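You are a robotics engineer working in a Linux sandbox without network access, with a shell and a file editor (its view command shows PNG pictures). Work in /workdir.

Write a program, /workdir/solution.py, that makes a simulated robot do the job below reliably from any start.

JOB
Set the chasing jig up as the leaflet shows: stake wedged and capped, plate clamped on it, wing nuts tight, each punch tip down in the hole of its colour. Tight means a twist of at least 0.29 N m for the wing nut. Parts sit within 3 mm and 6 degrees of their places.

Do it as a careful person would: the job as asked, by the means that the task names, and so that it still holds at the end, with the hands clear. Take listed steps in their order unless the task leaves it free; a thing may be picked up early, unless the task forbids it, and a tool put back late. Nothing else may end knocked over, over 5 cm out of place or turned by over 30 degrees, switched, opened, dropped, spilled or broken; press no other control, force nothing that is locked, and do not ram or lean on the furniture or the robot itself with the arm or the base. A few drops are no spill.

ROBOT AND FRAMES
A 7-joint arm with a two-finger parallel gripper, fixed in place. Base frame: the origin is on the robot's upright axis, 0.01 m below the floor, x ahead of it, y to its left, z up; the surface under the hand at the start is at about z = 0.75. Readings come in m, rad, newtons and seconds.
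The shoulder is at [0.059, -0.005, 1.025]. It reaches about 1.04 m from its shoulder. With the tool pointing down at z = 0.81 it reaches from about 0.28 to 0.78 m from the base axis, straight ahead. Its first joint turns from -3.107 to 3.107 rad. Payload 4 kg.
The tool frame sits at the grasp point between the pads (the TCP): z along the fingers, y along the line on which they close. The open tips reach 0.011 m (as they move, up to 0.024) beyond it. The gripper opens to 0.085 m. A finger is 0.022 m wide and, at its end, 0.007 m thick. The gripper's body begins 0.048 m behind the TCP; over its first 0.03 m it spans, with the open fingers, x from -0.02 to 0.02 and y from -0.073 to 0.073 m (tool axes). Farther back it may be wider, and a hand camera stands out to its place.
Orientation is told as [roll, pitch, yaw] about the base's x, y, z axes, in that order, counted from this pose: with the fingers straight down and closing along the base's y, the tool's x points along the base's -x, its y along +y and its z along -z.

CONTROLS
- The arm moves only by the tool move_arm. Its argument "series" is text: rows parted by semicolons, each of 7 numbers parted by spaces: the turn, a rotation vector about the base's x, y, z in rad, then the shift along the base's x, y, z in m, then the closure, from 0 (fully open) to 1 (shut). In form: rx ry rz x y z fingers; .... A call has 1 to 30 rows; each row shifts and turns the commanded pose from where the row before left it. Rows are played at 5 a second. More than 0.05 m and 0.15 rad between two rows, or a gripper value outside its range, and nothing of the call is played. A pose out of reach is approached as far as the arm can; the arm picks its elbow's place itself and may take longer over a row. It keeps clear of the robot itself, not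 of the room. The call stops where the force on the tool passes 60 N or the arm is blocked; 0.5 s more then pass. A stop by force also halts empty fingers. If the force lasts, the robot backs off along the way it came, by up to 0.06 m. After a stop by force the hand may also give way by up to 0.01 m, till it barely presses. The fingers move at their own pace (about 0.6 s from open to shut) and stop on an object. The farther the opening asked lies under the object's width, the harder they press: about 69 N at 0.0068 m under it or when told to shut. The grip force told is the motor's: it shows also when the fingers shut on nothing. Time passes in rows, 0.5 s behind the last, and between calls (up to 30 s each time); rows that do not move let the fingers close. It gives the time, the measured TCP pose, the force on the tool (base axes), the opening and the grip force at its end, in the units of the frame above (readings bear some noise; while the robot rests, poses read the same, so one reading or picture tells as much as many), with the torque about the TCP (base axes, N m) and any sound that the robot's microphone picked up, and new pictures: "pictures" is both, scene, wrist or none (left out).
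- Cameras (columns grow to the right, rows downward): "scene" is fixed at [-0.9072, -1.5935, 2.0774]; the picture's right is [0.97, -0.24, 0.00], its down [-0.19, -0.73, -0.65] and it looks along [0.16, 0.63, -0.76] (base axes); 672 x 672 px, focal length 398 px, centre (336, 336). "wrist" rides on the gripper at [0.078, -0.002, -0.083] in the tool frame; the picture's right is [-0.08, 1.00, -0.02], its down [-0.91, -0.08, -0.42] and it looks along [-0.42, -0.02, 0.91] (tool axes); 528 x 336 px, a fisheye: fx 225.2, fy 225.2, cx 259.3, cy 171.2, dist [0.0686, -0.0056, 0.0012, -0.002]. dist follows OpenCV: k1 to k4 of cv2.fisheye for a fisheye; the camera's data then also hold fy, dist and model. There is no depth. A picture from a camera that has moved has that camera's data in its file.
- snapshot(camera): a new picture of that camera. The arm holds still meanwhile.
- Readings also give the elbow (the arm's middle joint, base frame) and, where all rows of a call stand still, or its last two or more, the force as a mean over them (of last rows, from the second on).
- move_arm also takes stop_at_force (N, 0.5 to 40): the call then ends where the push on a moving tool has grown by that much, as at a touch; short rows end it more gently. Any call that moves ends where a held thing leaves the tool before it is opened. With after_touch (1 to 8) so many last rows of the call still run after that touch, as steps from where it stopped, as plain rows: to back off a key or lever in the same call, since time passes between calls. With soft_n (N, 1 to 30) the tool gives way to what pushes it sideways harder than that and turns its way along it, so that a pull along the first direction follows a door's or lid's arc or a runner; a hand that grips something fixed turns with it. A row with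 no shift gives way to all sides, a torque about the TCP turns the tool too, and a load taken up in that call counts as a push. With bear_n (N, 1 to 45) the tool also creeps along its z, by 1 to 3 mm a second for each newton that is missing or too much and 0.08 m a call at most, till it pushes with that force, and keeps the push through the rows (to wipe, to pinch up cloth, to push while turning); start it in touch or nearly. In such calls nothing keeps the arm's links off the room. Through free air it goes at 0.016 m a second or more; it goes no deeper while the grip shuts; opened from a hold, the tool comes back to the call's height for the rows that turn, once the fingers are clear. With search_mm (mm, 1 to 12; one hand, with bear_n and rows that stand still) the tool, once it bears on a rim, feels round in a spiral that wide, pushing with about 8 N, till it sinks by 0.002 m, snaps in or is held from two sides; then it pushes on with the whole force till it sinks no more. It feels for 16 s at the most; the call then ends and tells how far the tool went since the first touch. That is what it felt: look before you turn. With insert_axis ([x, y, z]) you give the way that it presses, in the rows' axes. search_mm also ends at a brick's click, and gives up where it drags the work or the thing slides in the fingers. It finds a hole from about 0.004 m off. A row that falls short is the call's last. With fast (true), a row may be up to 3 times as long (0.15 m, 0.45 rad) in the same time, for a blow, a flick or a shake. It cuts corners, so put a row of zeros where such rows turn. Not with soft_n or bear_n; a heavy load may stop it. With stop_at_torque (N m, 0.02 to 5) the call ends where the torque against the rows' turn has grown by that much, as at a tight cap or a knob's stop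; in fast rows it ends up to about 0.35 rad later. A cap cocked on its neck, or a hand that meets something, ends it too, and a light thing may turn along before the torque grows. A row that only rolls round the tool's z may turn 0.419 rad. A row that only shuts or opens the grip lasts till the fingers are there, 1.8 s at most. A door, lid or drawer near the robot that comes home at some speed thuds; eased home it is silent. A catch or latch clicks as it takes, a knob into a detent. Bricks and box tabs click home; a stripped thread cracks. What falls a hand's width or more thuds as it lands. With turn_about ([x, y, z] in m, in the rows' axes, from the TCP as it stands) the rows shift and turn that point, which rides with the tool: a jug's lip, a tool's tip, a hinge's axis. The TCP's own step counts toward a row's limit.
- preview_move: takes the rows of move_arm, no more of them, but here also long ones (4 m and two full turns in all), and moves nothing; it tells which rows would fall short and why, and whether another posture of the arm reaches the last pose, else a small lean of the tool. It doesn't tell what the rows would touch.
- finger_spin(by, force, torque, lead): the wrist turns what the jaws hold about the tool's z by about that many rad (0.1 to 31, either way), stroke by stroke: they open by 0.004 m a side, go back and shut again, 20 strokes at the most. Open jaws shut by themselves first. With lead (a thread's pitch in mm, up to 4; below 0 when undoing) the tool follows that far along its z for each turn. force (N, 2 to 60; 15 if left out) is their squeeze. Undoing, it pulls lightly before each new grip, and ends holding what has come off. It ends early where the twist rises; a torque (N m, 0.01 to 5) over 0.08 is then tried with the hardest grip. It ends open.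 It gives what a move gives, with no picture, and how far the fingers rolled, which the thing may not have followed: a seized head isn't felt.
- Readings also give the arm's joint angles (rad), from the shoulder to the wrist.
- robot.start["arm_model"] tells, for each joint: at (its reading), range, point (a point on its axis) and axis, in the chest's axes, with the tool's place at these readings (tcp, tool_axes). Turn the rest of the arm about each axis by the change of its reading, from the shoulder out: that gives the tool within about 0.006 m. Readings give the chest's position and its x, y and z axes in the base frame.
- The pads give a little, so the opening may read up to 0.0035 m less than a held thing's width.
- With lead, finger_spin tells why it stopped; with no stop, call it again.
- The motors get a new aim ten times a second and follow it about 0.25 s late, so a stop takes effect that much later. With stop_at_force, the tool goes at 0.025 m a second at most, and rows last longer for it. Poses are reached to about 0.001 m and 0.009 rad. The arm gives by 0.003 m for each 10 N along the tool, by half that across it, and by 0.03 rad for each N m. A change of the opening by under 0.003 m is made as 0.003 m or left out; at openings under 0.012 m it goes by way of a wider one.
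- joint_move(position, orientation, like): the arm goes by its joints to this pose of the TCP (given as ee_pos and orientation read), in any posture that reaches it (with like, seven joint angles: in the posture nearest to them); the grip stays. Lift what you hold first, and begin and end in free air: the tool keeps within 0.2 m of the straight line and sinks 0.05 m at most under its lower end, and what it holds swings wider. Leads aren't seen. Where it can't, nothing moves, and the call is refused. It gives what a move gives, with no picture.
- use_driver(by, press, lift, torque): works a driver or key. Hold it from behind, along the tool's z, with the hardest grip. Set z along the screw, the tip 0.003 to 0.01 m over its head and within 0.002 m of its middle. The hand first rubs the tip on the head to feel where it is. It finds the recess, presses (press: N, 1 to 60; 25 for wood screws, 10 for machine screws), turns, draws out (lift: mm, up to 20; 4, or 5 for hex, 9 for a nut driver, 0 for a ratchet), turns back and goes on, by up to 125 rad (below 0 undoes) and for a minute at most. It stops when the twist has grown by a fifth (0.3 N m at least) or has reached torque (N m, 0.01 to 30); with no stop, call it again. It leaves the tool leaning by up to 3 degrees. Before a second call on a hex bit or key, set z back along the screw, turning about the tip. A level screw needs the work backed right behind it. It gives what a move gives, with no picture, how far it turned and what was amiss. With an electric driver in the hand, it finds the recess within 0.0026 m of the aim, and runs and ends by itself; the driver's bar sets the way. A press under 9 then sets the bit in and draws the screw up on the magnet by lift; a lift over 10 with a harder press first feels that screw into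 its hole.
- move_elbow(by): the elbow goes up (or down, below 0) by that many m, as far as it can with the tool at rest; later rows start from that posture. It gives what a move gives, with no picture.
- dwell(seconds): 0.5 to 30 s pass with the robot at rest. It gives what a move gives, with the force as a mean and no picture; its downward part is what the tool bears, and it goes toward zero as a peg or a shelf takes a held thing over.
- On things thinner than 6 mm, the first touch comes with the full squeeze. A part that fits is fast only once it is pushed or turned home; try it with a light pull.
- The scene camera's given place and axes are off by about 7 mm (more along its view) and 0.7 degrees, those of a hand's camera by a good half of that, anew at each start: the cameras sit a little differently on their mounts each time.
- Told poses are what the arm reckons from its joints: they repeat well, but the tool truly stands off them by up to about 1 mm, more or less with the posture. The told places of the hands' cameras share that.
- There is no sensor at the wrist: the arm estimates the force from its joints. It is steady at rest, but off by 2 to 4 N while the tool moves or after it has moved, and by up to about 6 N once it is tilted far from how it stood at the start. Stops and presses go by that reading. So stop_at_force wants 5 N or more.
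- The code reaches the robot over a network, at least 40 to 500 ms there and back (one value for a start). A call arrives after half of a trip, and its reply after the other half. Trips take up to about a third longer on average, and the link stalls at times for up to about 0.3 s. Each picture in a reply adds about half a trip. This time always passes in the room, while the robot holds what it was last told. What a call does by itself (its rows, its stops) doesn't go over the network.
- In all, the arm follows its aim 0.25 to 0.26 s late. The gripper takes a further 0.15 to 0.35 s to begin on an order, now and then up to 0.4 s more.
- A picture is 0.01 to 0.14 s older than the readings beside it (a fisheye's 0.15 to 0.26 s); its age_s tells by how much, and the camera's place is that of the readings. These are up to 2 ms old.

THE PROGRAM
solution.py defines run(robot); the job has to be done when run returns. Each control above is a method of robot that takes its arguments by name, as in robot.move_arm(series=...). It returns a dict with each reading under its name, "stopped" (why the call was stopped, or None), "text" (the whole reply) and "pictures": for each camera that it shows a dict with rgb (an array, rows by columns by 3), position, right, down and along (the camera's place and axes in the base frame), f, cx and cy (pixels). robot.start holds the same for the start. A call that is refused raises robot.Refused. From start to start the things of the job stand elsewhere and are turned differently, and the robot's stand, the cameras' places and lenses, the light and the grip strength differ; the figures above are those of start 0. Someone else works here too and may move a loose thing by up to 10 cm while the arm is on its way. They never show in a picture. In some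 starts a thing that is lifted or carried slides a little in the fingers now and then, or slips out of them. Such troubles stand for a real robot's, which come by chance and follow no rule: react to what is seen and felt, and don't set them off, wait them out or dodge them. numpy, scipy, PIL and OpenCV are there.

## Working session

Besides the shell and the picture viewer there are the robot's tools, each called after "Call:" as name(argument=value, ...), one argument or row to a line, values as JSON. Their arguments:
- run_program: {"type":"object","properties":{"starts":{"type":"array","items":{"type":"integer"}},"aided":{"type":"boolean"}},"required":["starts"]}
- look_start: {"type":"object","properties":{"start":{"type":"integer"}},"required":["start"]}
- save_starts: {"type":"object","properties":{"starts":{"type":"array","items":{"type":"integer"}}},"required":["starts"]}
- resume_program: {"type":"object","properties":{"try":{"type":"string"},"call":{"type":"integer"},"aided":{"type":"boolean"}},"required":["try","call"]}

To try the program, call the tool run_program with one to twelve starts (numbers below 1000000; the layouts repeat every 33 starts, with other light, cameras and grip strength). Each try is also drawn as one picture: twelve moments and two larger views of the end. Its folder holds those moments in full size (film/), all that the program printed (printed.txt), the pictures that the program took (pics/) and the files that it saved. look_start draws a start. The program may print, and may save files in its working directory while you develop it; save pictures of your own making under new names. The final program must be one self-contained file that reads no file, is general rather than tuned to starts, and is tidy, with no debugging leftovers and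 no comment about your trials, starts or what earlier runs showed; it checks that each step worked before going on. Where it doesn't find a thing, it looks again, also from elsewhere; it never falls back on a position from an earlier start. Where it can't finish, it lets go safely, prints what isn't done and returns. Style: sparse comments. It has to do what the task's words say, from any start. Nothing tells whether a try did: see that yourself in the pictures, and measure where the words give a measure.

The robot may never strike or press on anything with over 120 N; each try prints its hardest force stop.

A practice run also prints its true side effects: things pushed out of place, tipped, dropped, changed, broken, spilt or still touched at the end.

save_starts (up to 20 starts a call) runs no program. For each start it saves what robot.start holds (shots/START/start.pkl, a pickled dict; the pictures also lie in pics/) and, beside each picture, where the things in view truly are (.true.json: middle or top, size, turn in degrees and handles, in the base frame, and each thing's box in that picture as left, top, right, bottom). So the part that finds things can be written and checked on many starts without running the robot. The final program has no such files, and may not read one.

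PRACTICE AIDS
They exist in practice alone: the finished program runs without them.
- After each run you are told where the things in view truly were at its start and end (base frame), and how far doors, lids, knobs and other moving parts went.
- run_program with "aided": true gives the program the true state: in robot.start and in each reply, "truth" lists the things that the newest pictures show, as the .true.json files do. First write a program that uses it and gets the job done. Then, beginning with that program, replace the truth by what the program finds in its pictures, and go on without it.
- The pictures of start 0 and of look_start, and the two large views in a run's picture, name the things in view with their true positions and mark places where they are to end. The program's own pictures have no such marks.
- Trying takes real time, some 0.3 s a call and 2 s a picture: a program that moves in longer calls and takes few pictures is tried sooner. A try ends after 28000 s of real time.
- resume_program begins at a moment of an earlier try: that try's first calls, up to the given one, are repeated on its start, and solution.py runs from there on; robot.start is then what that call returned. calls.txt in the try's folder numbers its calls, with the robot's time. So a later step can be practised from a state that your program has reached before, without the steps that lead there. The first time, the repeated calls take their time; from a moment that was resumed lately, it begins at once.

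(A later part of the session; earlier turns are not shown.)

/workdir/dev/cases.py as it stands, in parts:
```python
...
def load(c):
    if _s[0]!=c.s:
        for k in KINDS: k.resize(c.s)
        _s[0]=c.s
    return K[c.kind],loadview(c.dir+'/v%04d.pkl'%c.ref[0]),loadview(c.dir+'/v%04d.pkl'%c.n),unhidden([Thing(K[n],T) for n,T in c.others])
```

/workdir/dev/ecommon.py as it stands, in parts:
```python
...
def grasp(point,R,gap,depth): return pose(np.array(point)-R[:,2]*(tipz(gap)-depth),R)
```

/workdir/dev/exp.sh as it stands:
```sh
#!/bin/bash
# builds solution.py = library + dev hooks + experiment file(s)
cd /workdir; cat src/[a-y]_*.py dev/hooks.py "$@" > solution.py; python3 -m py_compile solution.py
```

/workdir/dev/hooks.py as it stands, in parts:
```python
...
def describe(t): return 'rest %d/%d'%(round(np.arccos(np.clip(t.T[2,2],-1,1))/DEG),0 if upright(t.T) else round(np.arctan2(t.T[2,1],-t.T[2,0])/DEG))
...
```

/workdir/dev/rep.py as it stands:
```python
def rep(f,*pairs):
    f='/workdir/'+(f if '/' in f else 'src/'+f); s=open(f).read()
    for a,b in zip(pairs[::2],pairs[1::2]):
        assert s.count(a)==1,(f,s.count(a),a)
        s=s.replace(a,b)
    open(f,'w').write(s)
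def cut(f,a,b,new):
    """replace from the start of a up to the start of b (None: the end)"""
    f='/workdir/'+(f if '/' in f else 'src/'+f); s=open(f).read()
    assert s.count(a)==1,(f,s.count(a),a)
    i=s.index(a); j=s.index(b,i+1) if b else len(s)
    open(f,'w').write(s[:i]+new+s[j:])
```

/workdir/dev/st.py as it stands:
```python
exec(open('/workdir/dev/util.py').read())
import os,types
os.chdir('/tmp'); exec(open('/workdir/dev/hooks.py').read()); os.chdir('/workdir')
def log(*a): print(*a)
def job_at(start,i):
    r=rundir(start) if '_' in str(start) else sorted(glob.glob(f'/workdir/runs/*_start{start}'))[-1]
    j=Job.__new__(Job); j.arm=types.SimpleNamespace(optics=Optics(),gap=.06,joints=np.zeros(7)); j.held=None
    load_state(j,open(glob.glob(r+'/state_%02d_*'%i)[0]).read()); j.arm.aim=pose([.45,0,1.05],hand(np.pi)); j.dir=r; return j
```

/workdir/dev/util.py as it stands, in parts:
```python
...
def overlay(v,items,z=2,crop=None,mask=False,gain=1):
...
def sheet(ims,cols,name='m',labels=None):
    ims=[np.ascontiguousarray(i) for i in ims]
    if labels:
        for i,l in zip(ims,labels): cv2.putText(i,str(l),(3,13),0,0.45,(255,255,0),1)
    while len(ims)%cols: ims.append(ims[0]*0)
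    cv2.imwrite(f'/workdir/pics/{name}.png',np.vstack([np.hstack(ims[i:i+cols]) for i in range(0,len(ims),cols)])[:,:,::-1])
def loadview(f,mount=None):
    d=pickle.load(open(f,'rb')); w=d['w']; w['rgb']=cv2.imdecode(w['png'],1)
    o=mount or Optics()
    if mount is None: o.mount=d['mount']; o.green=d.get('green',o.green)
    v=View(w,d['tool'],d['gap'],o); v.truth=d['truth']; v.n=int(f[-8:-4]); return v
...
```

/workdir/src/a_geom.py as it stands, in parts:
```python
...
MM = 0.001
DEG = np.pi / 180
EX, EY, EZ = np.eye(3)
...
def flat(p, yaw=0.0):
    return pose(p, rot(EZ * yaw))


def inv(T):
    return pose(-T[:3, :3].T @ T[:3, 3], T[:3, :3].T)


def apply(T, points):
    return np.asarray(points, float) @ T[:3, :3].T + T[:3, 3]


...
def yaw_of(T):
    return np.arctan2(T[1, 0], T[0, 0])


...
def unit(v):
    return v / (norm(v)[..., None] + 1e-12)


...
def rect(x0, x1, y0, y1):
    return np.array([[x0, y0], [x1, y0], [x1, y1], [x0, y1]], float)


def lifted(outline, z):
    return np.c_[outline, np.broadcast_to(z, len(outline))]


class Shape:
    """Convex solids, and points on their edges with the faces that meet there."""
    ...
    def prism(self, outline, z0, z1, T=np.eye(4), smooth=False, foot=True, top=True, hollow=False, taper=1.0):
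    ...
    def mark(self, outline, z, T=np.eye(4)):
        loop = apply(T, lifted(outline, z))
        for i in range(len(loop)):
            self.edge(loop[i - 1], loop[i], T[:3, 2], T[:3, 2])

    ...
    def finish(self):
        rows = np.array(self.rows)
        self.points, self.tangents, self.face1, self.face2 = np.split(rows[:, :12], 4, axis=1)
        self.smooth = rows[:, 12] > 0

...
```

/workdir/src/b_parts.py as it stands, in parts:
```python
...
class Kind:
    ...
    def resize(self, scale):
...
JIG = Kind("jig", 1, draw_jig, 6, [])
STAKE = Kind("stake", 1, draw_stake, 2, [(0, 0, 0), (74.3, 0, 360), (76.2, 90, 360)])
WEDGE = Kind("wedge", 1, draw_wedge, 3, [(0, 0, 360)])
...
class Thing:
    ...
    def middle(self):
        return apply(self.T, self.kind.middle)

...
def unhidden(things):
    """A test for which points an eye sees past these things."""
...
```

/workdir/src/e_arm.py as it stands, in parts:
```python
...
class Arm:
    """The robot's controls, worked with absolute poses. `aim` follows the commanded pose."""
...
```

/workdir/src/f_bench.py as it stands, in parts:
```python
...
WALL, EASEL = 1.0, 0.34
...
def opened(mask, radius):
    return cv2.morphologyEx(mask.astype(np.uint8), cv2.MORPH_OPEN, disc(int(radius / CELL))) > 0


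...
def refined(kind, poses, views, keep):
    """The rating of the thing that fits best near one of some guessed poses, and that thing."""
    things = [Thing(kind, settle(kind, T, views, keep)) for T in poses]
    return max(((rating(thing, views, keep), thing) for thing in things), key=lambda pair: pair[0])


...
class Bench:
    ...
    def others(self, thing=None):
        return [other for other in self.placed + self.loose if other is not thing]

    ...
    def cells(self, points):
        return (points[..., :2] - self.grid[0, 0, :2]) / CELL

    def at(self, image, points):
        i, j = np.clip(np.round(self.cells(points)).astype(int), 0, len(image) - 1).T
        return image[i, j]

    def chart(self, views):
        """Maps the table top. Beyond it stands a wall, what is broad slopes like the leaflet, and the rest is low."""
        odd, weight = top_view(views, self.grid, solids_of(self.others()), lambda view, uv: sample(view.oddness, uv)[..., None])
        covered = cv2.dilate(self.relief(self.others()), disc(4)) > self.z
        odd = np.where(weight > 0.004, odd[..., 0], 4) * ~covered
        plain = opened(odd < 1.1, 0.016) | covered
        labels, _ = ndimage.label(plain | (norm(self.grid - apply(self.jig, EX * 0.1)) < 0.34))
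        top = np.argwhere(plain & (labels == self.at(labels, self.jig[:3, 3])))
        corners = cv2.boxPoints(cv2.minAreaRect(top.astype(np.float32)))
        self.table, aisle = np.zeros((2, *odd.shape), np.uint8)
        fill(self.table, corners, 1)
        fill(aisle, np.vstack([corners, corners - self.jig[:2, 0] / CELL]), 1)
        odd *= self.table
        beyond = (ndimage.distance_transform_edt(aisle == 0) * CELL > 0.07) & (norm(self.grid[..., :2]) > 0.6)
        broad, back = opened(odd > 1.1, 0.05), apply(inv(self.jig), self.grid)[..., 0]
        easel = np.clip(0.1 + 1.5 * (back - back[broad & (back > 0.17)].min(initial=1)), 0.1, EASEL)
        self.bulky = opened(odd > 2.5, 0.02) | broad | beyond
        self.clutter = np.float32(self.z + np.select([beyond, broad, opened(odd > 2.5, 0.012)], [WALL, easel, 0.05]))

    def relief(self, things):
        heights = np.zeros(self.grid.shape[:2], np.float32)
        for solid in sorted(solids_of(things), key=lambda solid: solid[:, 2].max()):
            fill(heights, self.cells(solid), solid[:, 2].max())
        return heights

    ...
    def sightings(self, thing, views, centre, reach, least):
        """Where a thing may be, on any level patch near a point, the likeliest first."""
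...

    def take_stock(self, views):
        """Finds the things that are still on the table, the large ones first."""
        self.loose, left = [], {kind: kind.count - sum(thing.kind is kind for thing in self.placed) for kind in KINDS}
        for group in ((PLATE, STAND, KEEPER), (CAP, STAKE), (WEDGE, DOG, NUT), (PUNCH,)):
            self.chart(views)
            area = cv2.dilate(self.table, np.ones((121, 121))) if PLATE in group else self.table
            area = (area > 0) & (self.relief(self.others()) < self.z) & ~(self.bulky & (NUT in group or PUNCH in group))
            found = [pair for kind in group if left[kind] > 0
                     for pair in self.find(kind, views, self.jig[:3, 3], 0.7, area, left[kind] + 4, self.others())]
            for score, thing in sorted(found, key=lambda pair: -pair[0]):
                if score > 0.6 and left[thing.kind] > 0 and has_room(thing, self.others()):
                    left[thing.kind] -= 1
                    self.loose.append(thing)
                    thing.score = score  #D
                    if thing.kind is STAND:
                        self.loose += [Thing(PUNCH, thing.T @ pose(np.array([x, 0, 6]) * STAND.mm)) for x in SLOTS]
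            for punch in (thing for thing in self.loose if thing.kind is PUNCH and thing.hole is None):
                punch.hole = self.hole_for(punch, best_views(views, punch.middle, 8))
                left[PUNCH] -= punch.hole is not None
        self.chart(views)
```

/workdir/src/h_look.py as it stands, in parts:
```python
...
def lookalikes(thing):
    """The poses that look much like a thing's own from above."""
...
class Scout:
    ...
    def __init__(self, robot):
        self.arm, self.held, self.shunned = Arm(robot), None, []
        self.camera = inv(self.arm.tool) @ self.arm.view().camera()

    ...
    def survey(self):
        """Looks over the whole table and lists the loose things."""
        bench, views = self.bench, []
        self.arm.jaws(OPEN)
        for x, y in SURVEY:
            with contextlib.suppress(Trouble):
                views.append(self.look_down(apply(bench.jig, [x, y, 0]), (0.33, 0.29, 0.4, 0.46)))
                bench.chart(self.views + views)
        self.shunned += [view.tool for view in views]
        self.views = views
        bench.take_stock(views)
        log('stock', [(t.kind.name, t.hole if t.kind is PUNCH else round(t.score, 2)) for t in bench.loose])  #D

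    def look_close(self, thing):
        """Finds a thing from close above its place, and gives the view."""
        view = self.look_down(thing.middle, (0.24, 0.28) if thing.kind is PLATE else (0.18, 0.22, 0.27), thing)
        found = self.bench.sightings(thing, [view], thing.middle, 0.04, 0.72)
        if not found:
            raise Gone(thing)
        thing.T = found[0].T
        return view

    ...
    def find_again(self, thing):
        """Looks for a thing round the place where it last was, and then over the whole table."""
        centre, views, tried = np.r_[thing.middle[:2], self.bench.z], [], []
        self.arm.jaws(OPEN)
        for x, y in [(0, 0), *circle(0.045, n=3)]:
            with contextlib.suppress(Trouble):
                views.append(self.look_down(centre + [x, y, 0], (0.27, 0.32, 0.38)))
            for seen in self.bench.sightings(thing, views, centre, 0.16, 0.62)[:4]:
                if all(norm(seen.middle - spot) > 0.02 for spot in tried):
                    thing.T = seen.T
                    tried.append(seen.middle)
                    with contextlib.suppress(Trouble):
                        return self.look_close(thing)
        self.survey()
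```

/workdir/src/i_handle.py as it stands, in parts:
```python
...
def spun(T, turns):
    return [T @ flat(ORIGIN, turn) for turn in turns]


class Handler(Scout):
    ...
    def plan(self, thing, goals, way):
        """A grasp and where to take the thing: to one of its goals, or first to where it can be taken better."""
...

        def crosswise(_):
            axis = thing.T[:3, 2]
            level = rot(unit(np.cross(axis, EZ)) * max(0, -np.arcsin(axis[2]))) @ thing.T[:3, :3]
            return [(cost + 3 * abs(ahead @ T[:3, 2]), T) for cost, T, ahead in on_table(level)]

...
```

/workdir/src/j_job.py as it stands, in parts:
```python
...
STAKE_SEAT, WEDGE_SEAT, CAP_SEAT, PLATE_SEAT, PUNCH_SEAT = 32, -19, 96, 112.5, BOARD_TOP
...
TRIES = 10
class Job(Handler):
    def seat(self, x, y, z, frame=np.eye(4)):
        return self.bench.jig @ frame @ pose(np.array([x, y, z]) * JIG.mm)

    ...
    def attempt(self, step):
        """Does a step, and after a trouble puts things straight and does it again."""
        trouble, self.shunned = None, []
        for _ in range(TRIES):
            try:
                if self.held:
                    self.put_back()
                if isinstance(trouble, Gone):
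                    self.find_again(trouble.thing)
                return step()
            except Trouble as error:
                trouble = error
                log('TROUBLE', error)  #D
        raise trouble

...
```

View /workdir/pics/m.png

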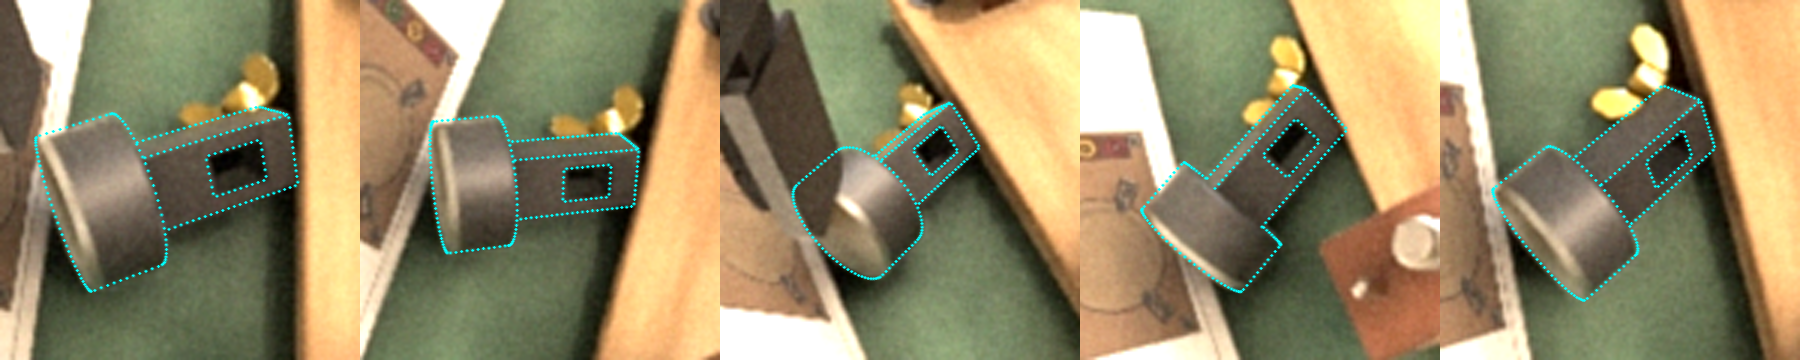

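```bash
cd /workdir; cat > /tmp/e.py <<'E'
exec(open('/workdir/dev/rep.py').read())
rep('b_parts.py','[(0, 0, 0), (74.3, 0, 360), (76.2, 90, 360)])','[(0, 0, 0), (74.3, 0, 360), (76.2, 90, 360), (79, 40, 360), (79, -40, 360), (180, 0, 90)])')
rep('f_bench.py','def take_stock(self, views):','def take_stock(self, views, least):','if score > 0.6 and left','if score > least and left')
rep('h_look.py','self.arm, self.held, self.shunned = Arm(robot), None, []','self.arm, self.held, self.shunned, self.leniency = Arm(robot), None, [], 0.0',
 'bench.take_stock(views)','bench.take_stock(views, 0.6 - self.leniency)',
 'thing.middle, 0.04, 0.72)','thing.middle, 0.04, 0.72 - 1.5 * self.leniency)',
 'centre, 0.16, 0.62)','centre, 0.16, 0.62 - self.leniency)')
rep('j_job.py','''        for _ in range(TRIES):
            try:
''','''        for failures in range(TRIES):
            self.leniency = 0.02 * failures
            try:
''')
rep('i_handle.py','''        def crosswise(_):
            axis = thing.T[:3, 2]
''','''        def crosswise(grasp):
            axis = unit(thing.T[:3, 2] - 0.01 * grasp.tool[:3, 2])
''')
E
python3 /tmp/e.py; cat > /tmp/a.py <<'E'
exec(open('/workdir/dev/st.py').read())
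j=job_at('45_112',2); b=j.bench
V=[loadview(f'{j.dir}/v{n:04d}.pkl') for n in (36,38,42,46,48)]
st=[t for t in b.loose if t.kind is STAKE][0]
keep=unhidden(b.others(st))
t0=time.time()
S=b.sightings(st,V[1:2],np.r_[st.middle[:2],b.z],.16,.6); print(time.time()-t0)
st.T=S[0].T
st.T=refined(STAKE,lookalikes(st),V,keep)[1].T; print(describe(st))
m=j.plan(st,spun(j.seat(0, 0, STAKE_SEAT), (0, np.pi)),-EZ); print(m, time.time()-t0)
H=np.maximum(b.clutter,b.relief(b.others()))-b.z
i,k=b.cells(st.middle).astype(int)
im=cv2.applyColorMap((np.sqrt(np.clip(H[i-80:i+80,k-80:k+80]/.35,0,1))*255).astype(np.uint8),cv2.COLORMAP_JET)[...,::-1]
sheet([cv2.resize(im,None,fx=3,fy=3,interpolation=0)[::-1,::-1]],1)
E
python3 /tmp/a.py
```

```text
sighted stake 0.16 0.78 rest 79/-45 0 
8.05992579460144
rest 79/-45
plan stake inf
None 8.881101846694946
```

View /workdir/pics/m.png

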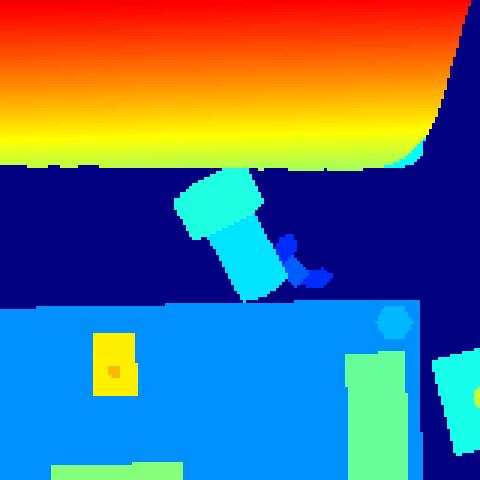

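```bash
cd /workdir; cat > /tmp/a.py <<'E'
exec(open('/workdir/dev/st.py').read())
import collections
S=collections.Counter()
for f in sorted(glob.glob('/workdir/shots/*/pics/000_scene.true.json')):
    for t in json.load(open(f))['things']:
        if t['name']=='leaflet': S[(tuple(t['size']),t['tilt'])]+=1
print(S.most_common(12),len(S))
ims=[]
for r,ns in (('45_112',(12,24,30)),('45_113',(12,24,30))):
  j=job_at(r,2); b=j.bench
  for n in ns:
    v=loadview(f'{j.dir}/v{n:04d}.pkl'); L=[t for t in v.truth if t['name']=='leaflet']
    it=[]
    if L:
        t=L[0]; sh=Shape(10,MM); a,c,h=np.array(t['size'])*1000
        sh.prism(rect(-a/2,a/2,-c/2,c/2),0,h,hollow=True); sh.mark(rect(-a/2,a/2,-c/2,c/2),0); sh.finish(); it=[(sh,flat([*t['centre'][:2],b.z],t['yaw']*DEG),1)]
    ims.append(overlay(v,it,1.2))
sheet(ims,3)
E
python3 /tmp/a.py
```

```text
[(((0.452, 0.207, 0.286), 0), 1), (((0.437, 0.201, 0.276), 0), 1)] 2Traceback (most recent call last):
  File "/tmp/a.py", line 12, in <module>
    v=loadview(f'{j.dir}/v{n:04d}.pkl'); L=[t for t in v.truth if t['name']=='leaflet']
  File "<string>", line 33, in loadview
FileNotFoundError: [Errno 2] No such file or directory: '/workdir/runs/045_start113/v0024.pkl'
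```

View /workdir/pics/m.png

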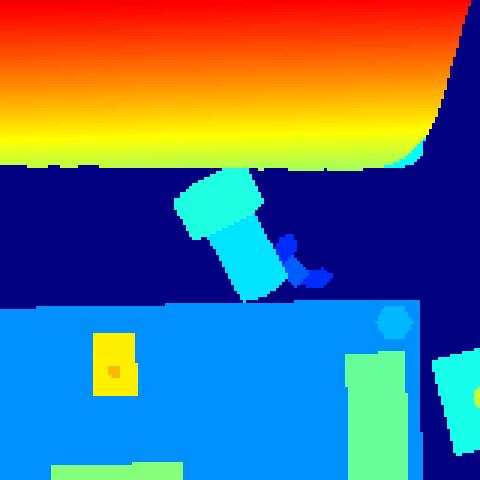

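```bash
cd /workdir; cat > /tmp/a.py <<'E'
exec(open('/workdir/dev/st.py').read())
ims=[]
for r in ('45_112','45_113'):
  j=job_at(r,2); b=j.bench; fs=sorted(glob.glob(j.dir+'/v*.pkl'))
  for n in (3,10,13):
    v=loadview(fs[n]); L=[t for t in v.truth if t['name']=='leaflet']
    it=[]
    if L:
        t=L[0]; sh=Shape(10,MM); a,c,h=np.array(t['size'])*1000
        sh.prism(rect(-a/2,a/2,-c/2,c/2),0,h,hollow=True); sh.mark(rect(-a/2,a/2,-c/2,c/2),0); sh.finish(); it=[(sh,flat([*t['centre'][:2],b.z],t['yaw']*DEG),1)]
    ims.append(overlay(v,it,1.2))
sheet(ims,3)
# where is the leaflet in the jig frame, and where does the chart put its front edge
for d in sorted(glob.glob('/workdir/runs/0[34]*/state_02_*')):
    r=d.split('/')[-2]; j=job_at('%d_%s'%(int(r[:3]),r.split('start')[1]),2); b=j.bench
    for f in sorted(glob.glob(j.dir+'/v*.pkl'))[:16]:
        L=[t for t in pickle.load(open(f,'rb'))['truth'] or [] if t['name']=='leaflet']
        if L: break
    if not L: continue
    t=L[0]; T=flat([*t['centre'][:2],b.z],(t['yaw']+90)*DEG); a,c,h=t['size']
    u,w=np.meshgrid(np.linspace(0,1,50),np.linspace(-.5,.5,60)); P=apply(T,np.c_[(u.ravel()-.5)*c,w.ravel()*a,u.ravel()*h])
    gap=b.at(b.clutter,P)-P[:,2]; inner=(abs(w.ravel())<.4)&(u.ravel()>.05)&(u.ravel()<.6)
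    print(r,(inv(b.jig)@T)[:2,3].round(3),round(yaw_of(inv(b.jig)@T)/DEG),t['size'],'gap inner',gap[inner].min().round(3),gap[inner].max().round(3),'all',gap.min().round(3))
E
python3 /tmp/a.py
```

```text
030_start49 [ 0.354 -0.02 ] 7 [0.396, 0.182, 0.25] gap inner -0.056 0.17 all -0.056
030_start5 [ 0.36  -0.004] -1 [0.452, 0.207, 0.286] gap inner -0.058 0.127 all -0.286
036_start39 [0.368 0.054] 2 [0.416, 0.191, 0.263] gap inner 0.1 0.129 all -0.263
036_start40 [ 0.306 -0.02 ] 9 [0.423, 0.194, 0.267] gap inner 0.109 0.203 all -0.267
036_start41 [0.329 0.07 ] -2 [0.43, 0.197, 0.271] gap inner 0.101 0.137 all -0.271
036_start44 [0.372 0.107] 0 [0.452, 0.207, 0.286] gap inner 0.102 0.12 all -0.286
036_start52 [0.387 0.008] 4 [0.408, 0.187, 0.257] gap inner 0.103 0.147 all -0.257
036_start54 [0.305 0.029] -6 [0.44, 0.202, 0.278] gap inner 0.102 0.168 all -0.278
039_start100 [0.365 0.067] 8 [0.448, 0.206, 0.283] gap inner 0.104 0.187 all -0.283
039_start101 [0.339 0.008] 0 [0.393, 0.18, 0.248] gap inner 0.104 0.119 all -0.248
039_start102 [ 0.35  -0.008] 7 [0.399, 0.183, 0.252] gap inner 0.1 0.171 all -0.252
039_start103 [0.398 0.041] 1 [0.394, 0.181, 0.249] gap inner 0.103 0.127 all -0.249
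039_start104 [ 0.36  -0.006] -1 [0.452, 0.207, 0.286] gap inner -0.07 0.127 all -0.286
039_start108 [0.359 0.   ] 6 [0.437, 0.201, 0.276] gap inner 0.111 0.18 all -0.017
039_start109 [0.373 0.106] 3 [0.42, 0.193, 0.265] gap inner 0.183 0.28 all -0.005
039_start111 [0.348 0.093] -4 [0.436, 0.2, 0.275] gap inner 0.102 0.15 all -0.045
045_start101 [0.339 0.008] 0 [0.393, 0.18, 0.248] gap inner 0.104 0.119 all -0.248
045_start109 [0.373 0.107] 4 [0.42, 0.193, 0.265] gap inner 0.099 0.145 all -0.016
045_start112 [0.348 0.018] -2 [0.45, 0.206, 0.284] gap inner 0.104 0.14 all -0.284
045_start113 [0.361 0.04 ] 1 [0.445, 0.204, 0.281] gap inner 0.103 0.13 all -0.029
045_start114 [0.374 0.003] -4 [0.439, 0.202, 0.278] gap inner -0.062 0.151 all -0.062
045_start116 [ 0.362 -0.007] -2 [0.432, 0.198, 0.273] gap inner 0.105 0.135 all -0.028
045_start117 [0.371 0.056] 2 [0.433, 0.199, 0.274] gap inner 0.101 0.133 all -0.045
045_start119 [0.368 0.04 ] -6 [0.44, 0.202, 0.278] gap inner 0.104 0.167 all -0.278
```

View /workdir/pics/m.png

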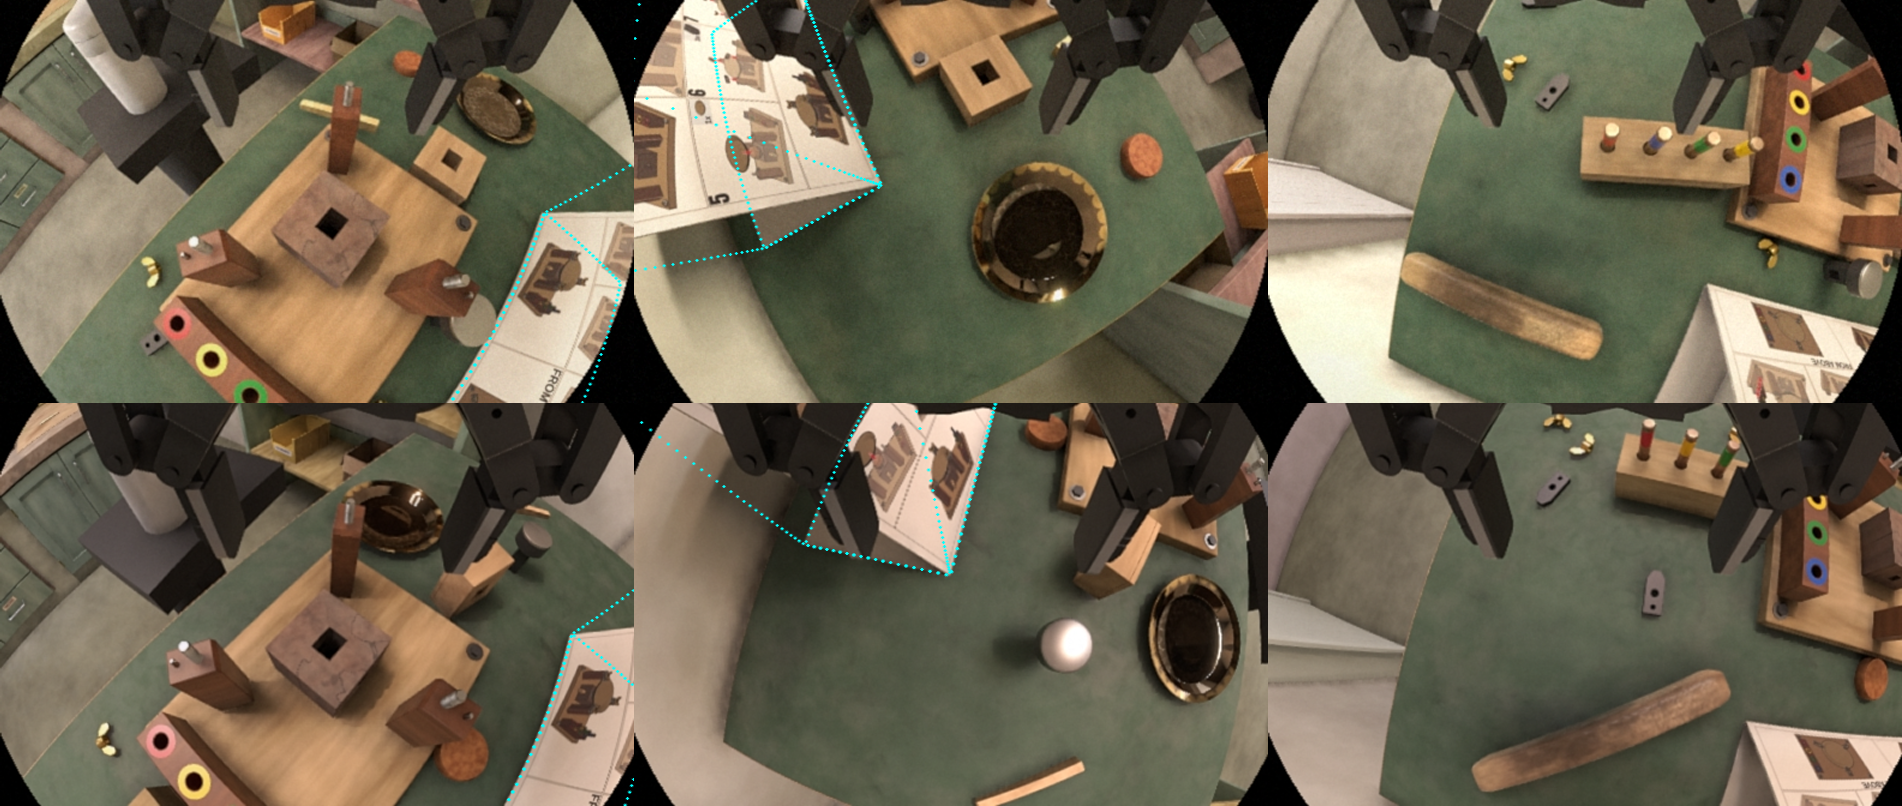

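```bash
cd /workdir; cat > /tmp/a.py <<'E'
exec(open('/workdir/dev/st.py').read())
ims=[]
for r in ('39_104','45_114','30_49','39_109','36_40','45_117'):
    j=job_at(r,2); b=j.bench
    for f in sorted(glob.glob(j.dir+'/v*.pkl'))[:16]:
        L=[t for t in pickle.load(open(f,'rb'))['truth'] or [] if t['name']=='leaflet']
        if L: break
    t=L[0]; T=flat([*t['centre'][:2],b.z],(t['yaw']+90)*DEG); a,c,h=t['size']
    if len(sys.argv)>1: b.chart(j.views)
    H=np.maximum(b.clutter,b.relief(b.others()))-b.z
    im=np.ascontiguousarray(cv2.applyColorMap((np.sqrt(np.clip(H/.35,0,1))*255).astype(np.uint8),cv2.COLORMAP_JET)[...,::-1]); im[b.table==0]//=2
    cv2.polylines(im,[b.cells(apply(T,lifted(rect(-c/2,c/2,-a/2,a/2),0)))[:,::-1].astype(np.int32)],True,(255,255,255))
    ims.append(im[120:-100,100:-100][::-1,::-1])
sheet(ims,3)
E
python3 /tmp/a.py; cp /tmp/a.py dev/easel.py
```

```text
(no output)
```

View /workdir/pics/m.png

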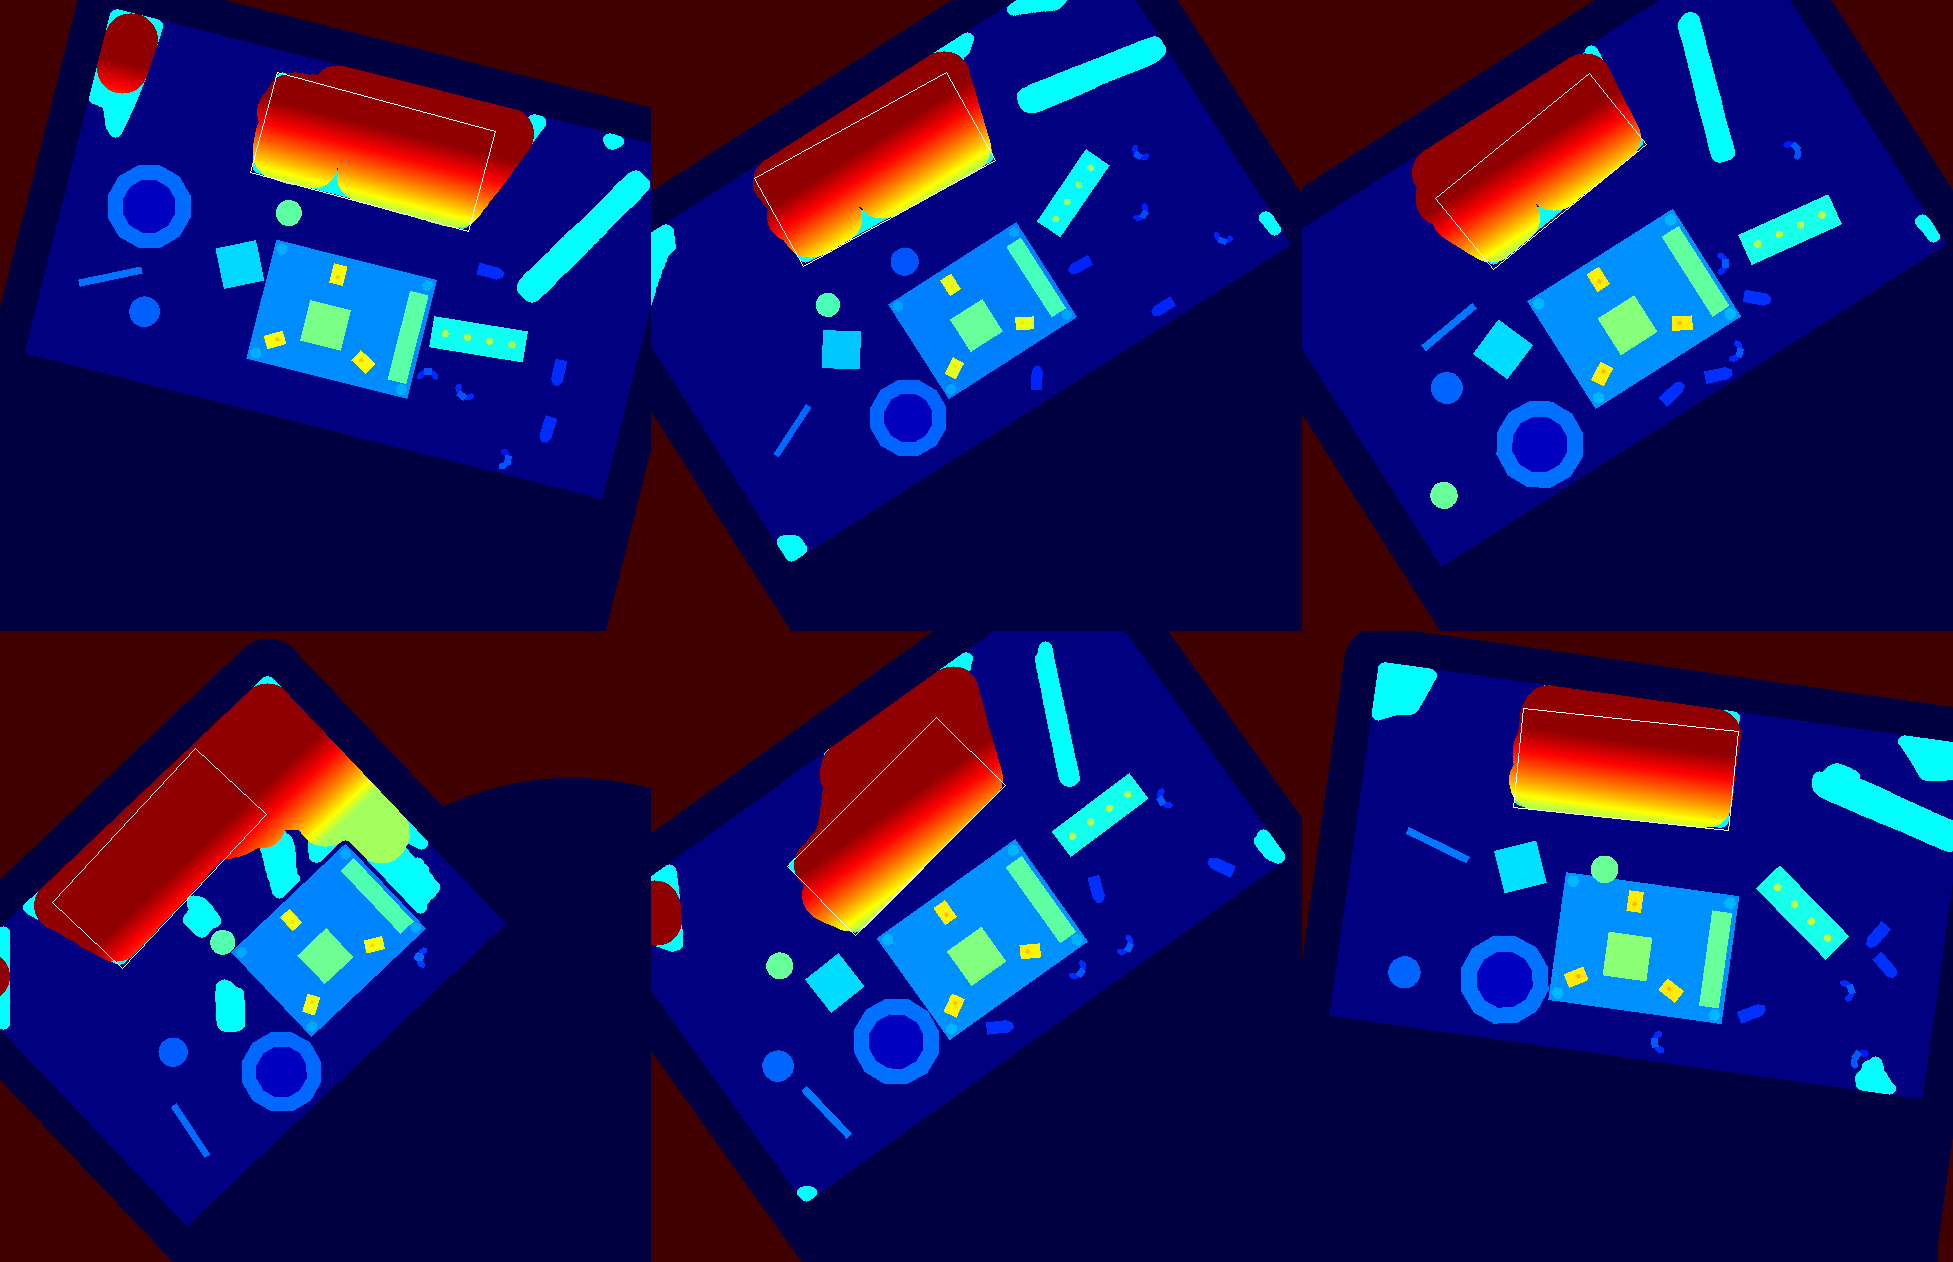

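```bash
cd /workdir; cat > /tmp/e.py <<'E'
exec(open('/workdir/dev/rep.py').read())
rep('f_bench.py','''        broad, back = opened(odd > 1.1, 0.05), apply(inv(self.jig), self.grid)[..., 0]
        easel = np.clip(0.1 + 1.5 * (back - back[broad & (back > 0.17)].min(initial=1)), 0.1, EASEL)
''','''        broad = opened(~opened(odd < 1.1, 0.008), 0.05)
''','[WALL, easel, 0.05]))\n','''[WALL, self.ramp(broad), 0.05]))

    def ramp(self, area):
        """Heights that rise from the front edge of an area behind the jig, more steeply than the leaflet does."""
        back, side, _ = np.moveaxis(apply(inv(self.jig), self.grid), 2, 0)
        lanes, area = ((side - side.min()) / 0.01).astype(int), area & (back > 0.17)
        front = np.ones(lanes.max() + 1)
        np.minimum.at(front, lanes[area], back[area])
        depth = back - ndimage.minimum_filter(front, 13)[lanes]
        return np.where(depth < 0, 0.1, np.minimum(0.006 + 2 * depth, EASEL))
''')
E
python3 /tmp/e.py; python3 dev/easel.py 1;  cat > /tmp/a.py <<'E'
exec(open('/workdir/dev/st.py').read())
j=job_at('45_112',2); b=j.bench; b.chart(j.views)
V=[loadview(f'{j.dir}/v{n:04d}.pkl') for n in (36,38,42,46,48)]
st=[t for t in b.loose if t.kind is STAKE][0]
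keep=unhidden(b.others(st))
t0=time.time()
S=b.sightings(st,V[1:2],np.r_[st.middle[:2],b.z],.16,.6); print(time.time()-t0)
st.T=S[0].T
st.T=refined(STAKE,lookalikes(st),V,keep)[1].T; print(describe(st))
m=j.plan(st,spun(j.seat(0, 0, STAKE_SEAT), (0, np.pi)),-EZ); print(m, time.time()-t0)
E
python3 /tmp/a.py
```

```text
sighted stake 0.16 0.78 rest 79/-45 0 
8.142598628997803
rest 79/-45
plan stake inf
  detour righted 11.34
  detour crosswise 4.12
(Grasp(cost=np.float64(2.590480744730586), tool=array([[-0.866 , -0.5   ,  0.    ,  0.7003],
       [-0.5   ,  0.866 ,  0.    , -0.0759],
       [ 0.    ,  0.    , -1.    ,  0.7739],
       [ 0.    ,  0.    ,  0.    ,  1.    ]]), hold=array([[-0.1092, -0.1586, -0.9813,  0.0318],
       [-0.7161,  0.6973, -0.033 ,  0.0011],
       [ 0.6895,  0.699 , -0.1897,  0.0219],
       [ 0.    ,  0.    ,  0.    ,  1.    ]]), width=np.float64(0.03395406627237736), opening=np.float64(0.04995406627237736)), array([[ 0.6747, -0.5245,  0.5193,  0.4237],
       [-0.2635,  0.486 ,  0.8333, -0.4163],
       [-0.6895, -0.699 ,  0.1897,  0.7523],
       [ 0.    ,  0.    ,  0.    ,  1.    ]]), False) 9.060956716537476
```

View /workdir/pics/m.png

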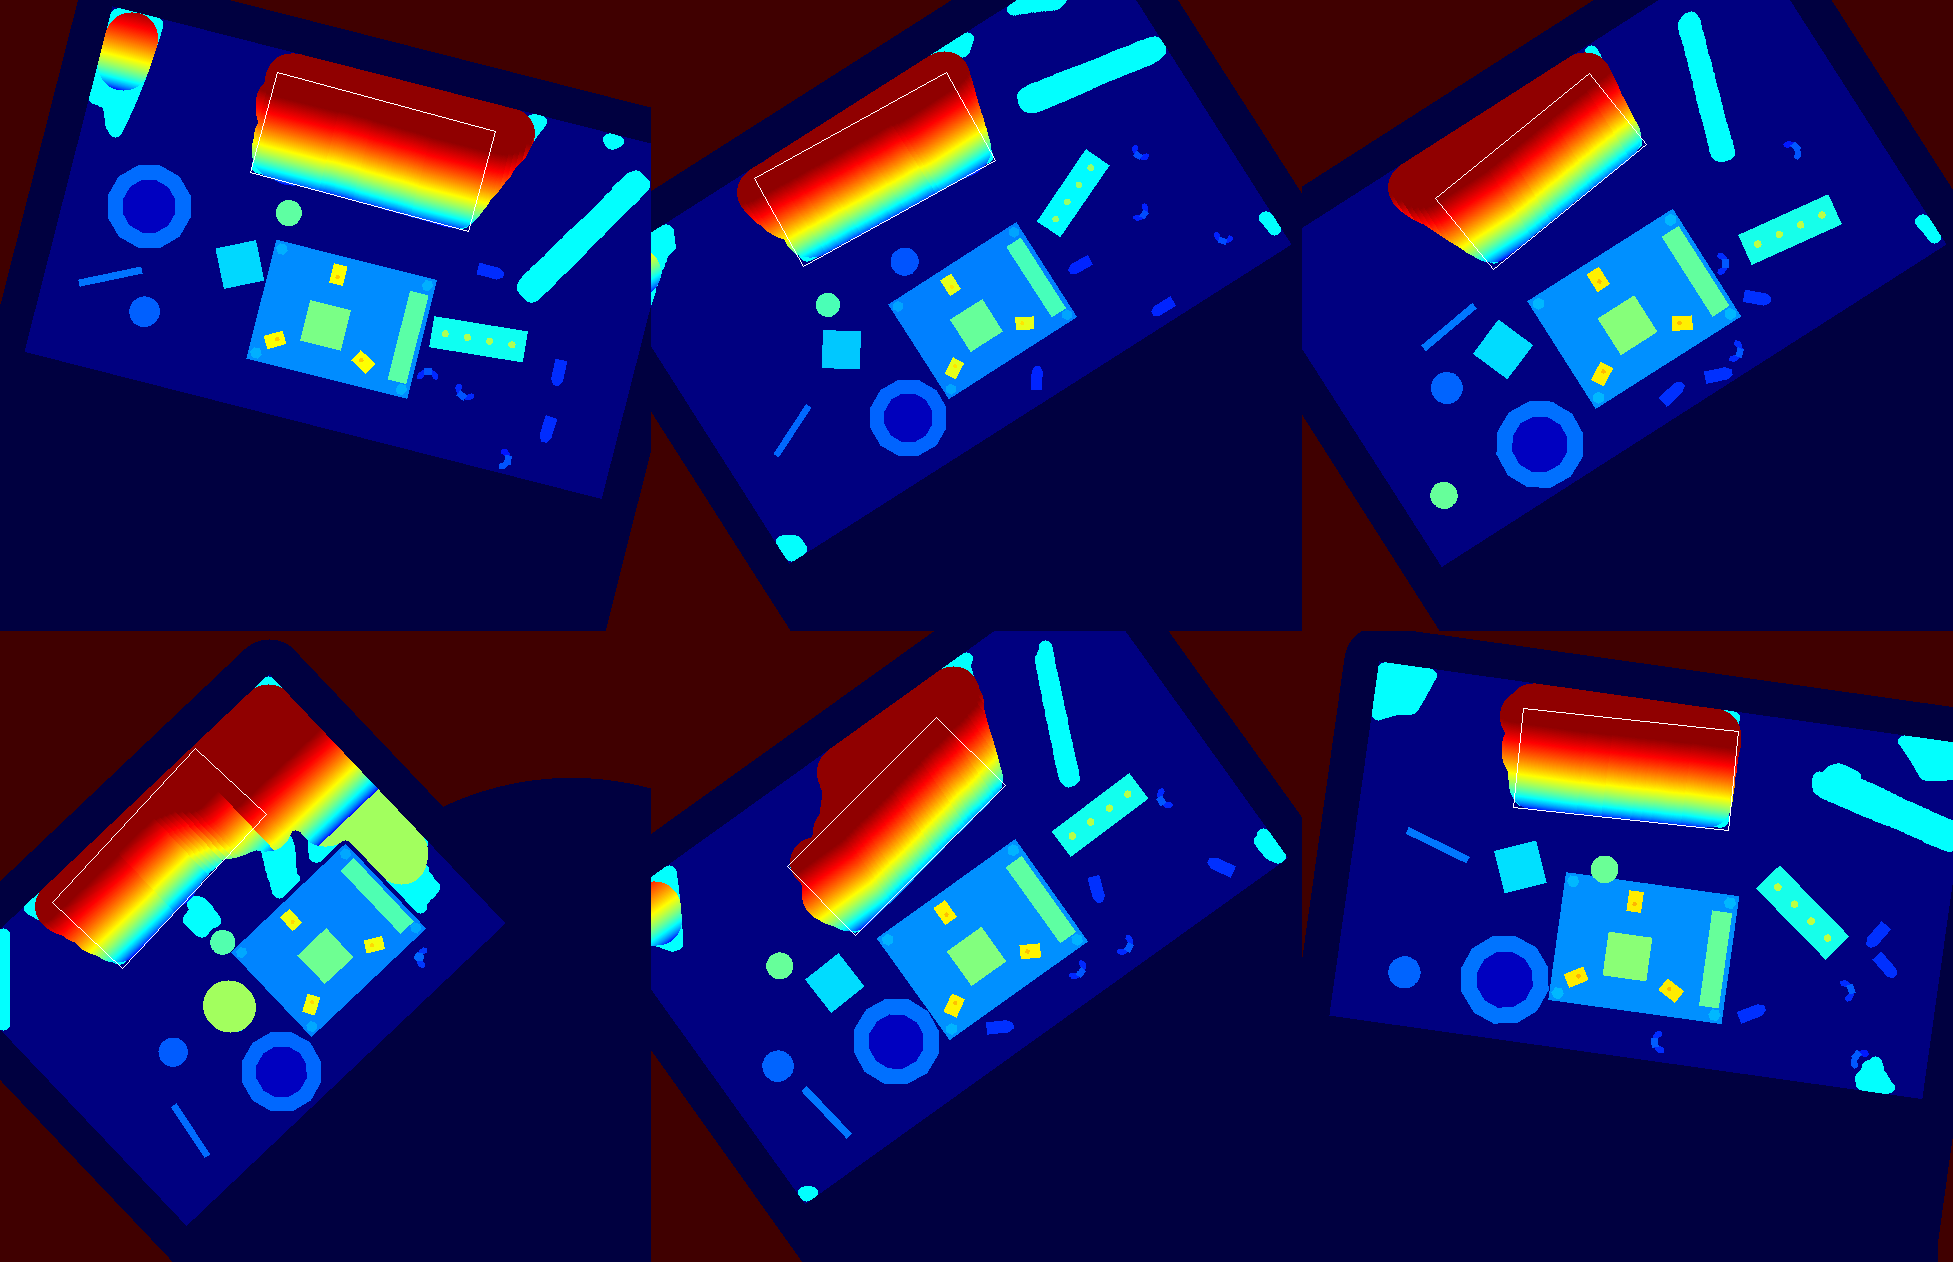

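```bash
cd /workdir; cat dev/res.sh; cat > /tmp/l.py <<'E'
LAST=4
_ls=load_state
def load_state(job,t):
    i=_ls(job,t); job.bench.chart(job.views); job.leniency=0; return i
E
dev/res.sh 045_start112 02 /tmp/l.py; tail -c 300 solution.py; cat /tmp/lay.py
```

```text
#!/bin/bash
# res.sh RUNDIR STEP [extra files] : builds solution.py that resumes from the saved state
cd /workdir; f=$(ls runs/$1/state_$2_*.bin | head -1); echo "STATE='$(cat $f)'" > /tmp/state.py; shift; shift
dev/exp.sh /tmp/state.py "$@"; echo $f
runs/045_start112/state_02_34.bin
wuBxk9T61yYyuqFPlW7O3AYX29TmlsjyzVtU1DXL+XWdXvprq8uZWlubmeQu8jE8kk8k5qBihYNtbBznJ5NGwZKg8kDbx1prKVIXJ56/4V4Ddz6PYcoEjjauRnA55oIG4Ng+6jsKSTYzHbgenvSKN7bFJAzwKAP//ZlHSUYoaUZXUumKozAQ=='
LAST=4
_ls=load_state
def load_state(job,t):
    i=_ls(job,t); job.bench.chart(job.views); job.leniency=0; return i
def lay_all(job):
    arm=job.arm
    for hole in range(4):
        p=[t for t in job.bench.loose if t.kind is PUNCH and t.hole==hole][0]
        goals=spun(job.seat(*HOLES[hole], PUNCH_SEAT), ALL_ROUND)
        job.fetch(p,goals)
        spots=job.free_spots(p)
        terrain=job.terrain(p); opts=[]
        for cost,spot in spots:
            for yaw in ALL_ROUND:
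                for pitch in (-55*DEG,55*DEG,45*DEG,-45*DEG):
                    R=hand(yaw,pitch)@job.held.hold[:3,:3]
                    T=resting(PUNCH,R,spot)
                    opts.append((cost+(pitch<50*DEG and pitch>-50*DEG),[(job.held.tool_for(T),0.03,1)],T))
        _,T=terrain.cheapest(opts)
        job.carry(shifted(T,EZ*.03),T)
        arm.press(job.held.tool_for(T),-EZ,6,0.004)
        job.let_go()
        p.T=resting(PUNCH,rot(EZ*bearing(T[:3,2]))@rot(EY*np.pi/2),np.r_[p.middle[:2],job.bench.z])
        job.find_again(p)
        v=job.look_down(p.middle,(0.14,0.16,0.18),p)
        log('LAID',hole,v.n,terr(p),tr('banded',p.middle))
        draw(v,[p])
_steps=Job.steps
def _s(self):
    s=_steps(self); s.insert(17,('lay',lambda:lay_all(self))); return s
Job.steps=_s
```

Call:
resume_program(
  try="045_start112",
  call=36,
  aided=true,
)

```text
start 112: the program ran to its end; ended at 397 s after 118 calls; force stops 0; side effects: none; picture: runs/046_start112/film.png
truly, at the start (base frame, m): round steel stake middle [0.686, 0.021, 0.777], turned 32.0 degrees; pale wedge middle [0.395, 0.183, 0.747], turned 106.0 degrees; leather cap middle [0.42, 0.387, 0.746], turned -169.0 degrees; fish scale plate middle [0.607, 0.407, 0.746], turned 173.0 degrees; clamp dog middle [0.427, -0.541, 0.741], turned 108.0 degrees; clamp dog middle [0.431, -0.23, 0.741], turned -100.0 degrees; clamp dog middle [0.572, -0.464, 0.741], turned -19.0 degrees; red banded punch middle [0.637, -0.373, 0.795], turned 17.0 degrees; yellow banded punch middle [0.601, -0.236, 0.795], turned -92.0 degrees; green banded punch middle [0.613, -0.282, 0.795], turned 59.0 degrees; blue banded punch middle [0.625, -0.327, 0.795], turned 113.0 degrees; wing nut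 middle [0.552, -0.532, 0.745], turned 165.0 degrees; wing nut middle [0.689, -0.113, 0.745], turned 46.0 degrees; wing nut middle [0.358, -0.18, 0.745], turned -23.0 degrees; stake keeper middle [0.581, 0.201, 0.757], turned -89.0 degrees
truly, at the end (base frame, m): round steel stake middle [0.513, 0.008, 0.812], turned 92.0 degrees; pale wedge middle [0.476, 0.007, 0.796], turned -89.0 degrees; leather cap middle [0.42, 0.387, 0.746], turned -169.0 degrees; fish scale plate middle [0.607, 0.407, 0.746], turned 173.0 degrees; clamp dog middle [0.427, -0.541, 0.741], turned 108.0 degrees; clamp dog middle [0.431, -0.23, 0.741], turned -100.0 degrees; clamp dog middle [0.572, -0.464, 0.741], turned -19.0 degrees; red banded punch middle [0.637, -0.373, 0.795], turned 17.0 degrees; yellow banded punch middle [0.601, -0.236, 0.795], turned -92.0 degrees; green banded punch middle [0.613, -0.282, 0.795], turned 59.0 degrees; blue banded punch middle [0.625, -0.327, 0.795], turned 113.0 degrees; wing nut middle [0.552, -0.532, 0.745], turned 165.0 degrees; wing nut middle [0.689, -0.113, 0.745], turned 46.0 degrees; wing nut middle [0.358, -0.18, 0.745], turned -23.0 degrees; stake keeper middle [0.581, 0.201, 0.757], turned -89.0 degrees; punch stand middle [0.619, -0.305, 0.764], turned -75.0 degrees
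The chasing jig is set up.
```

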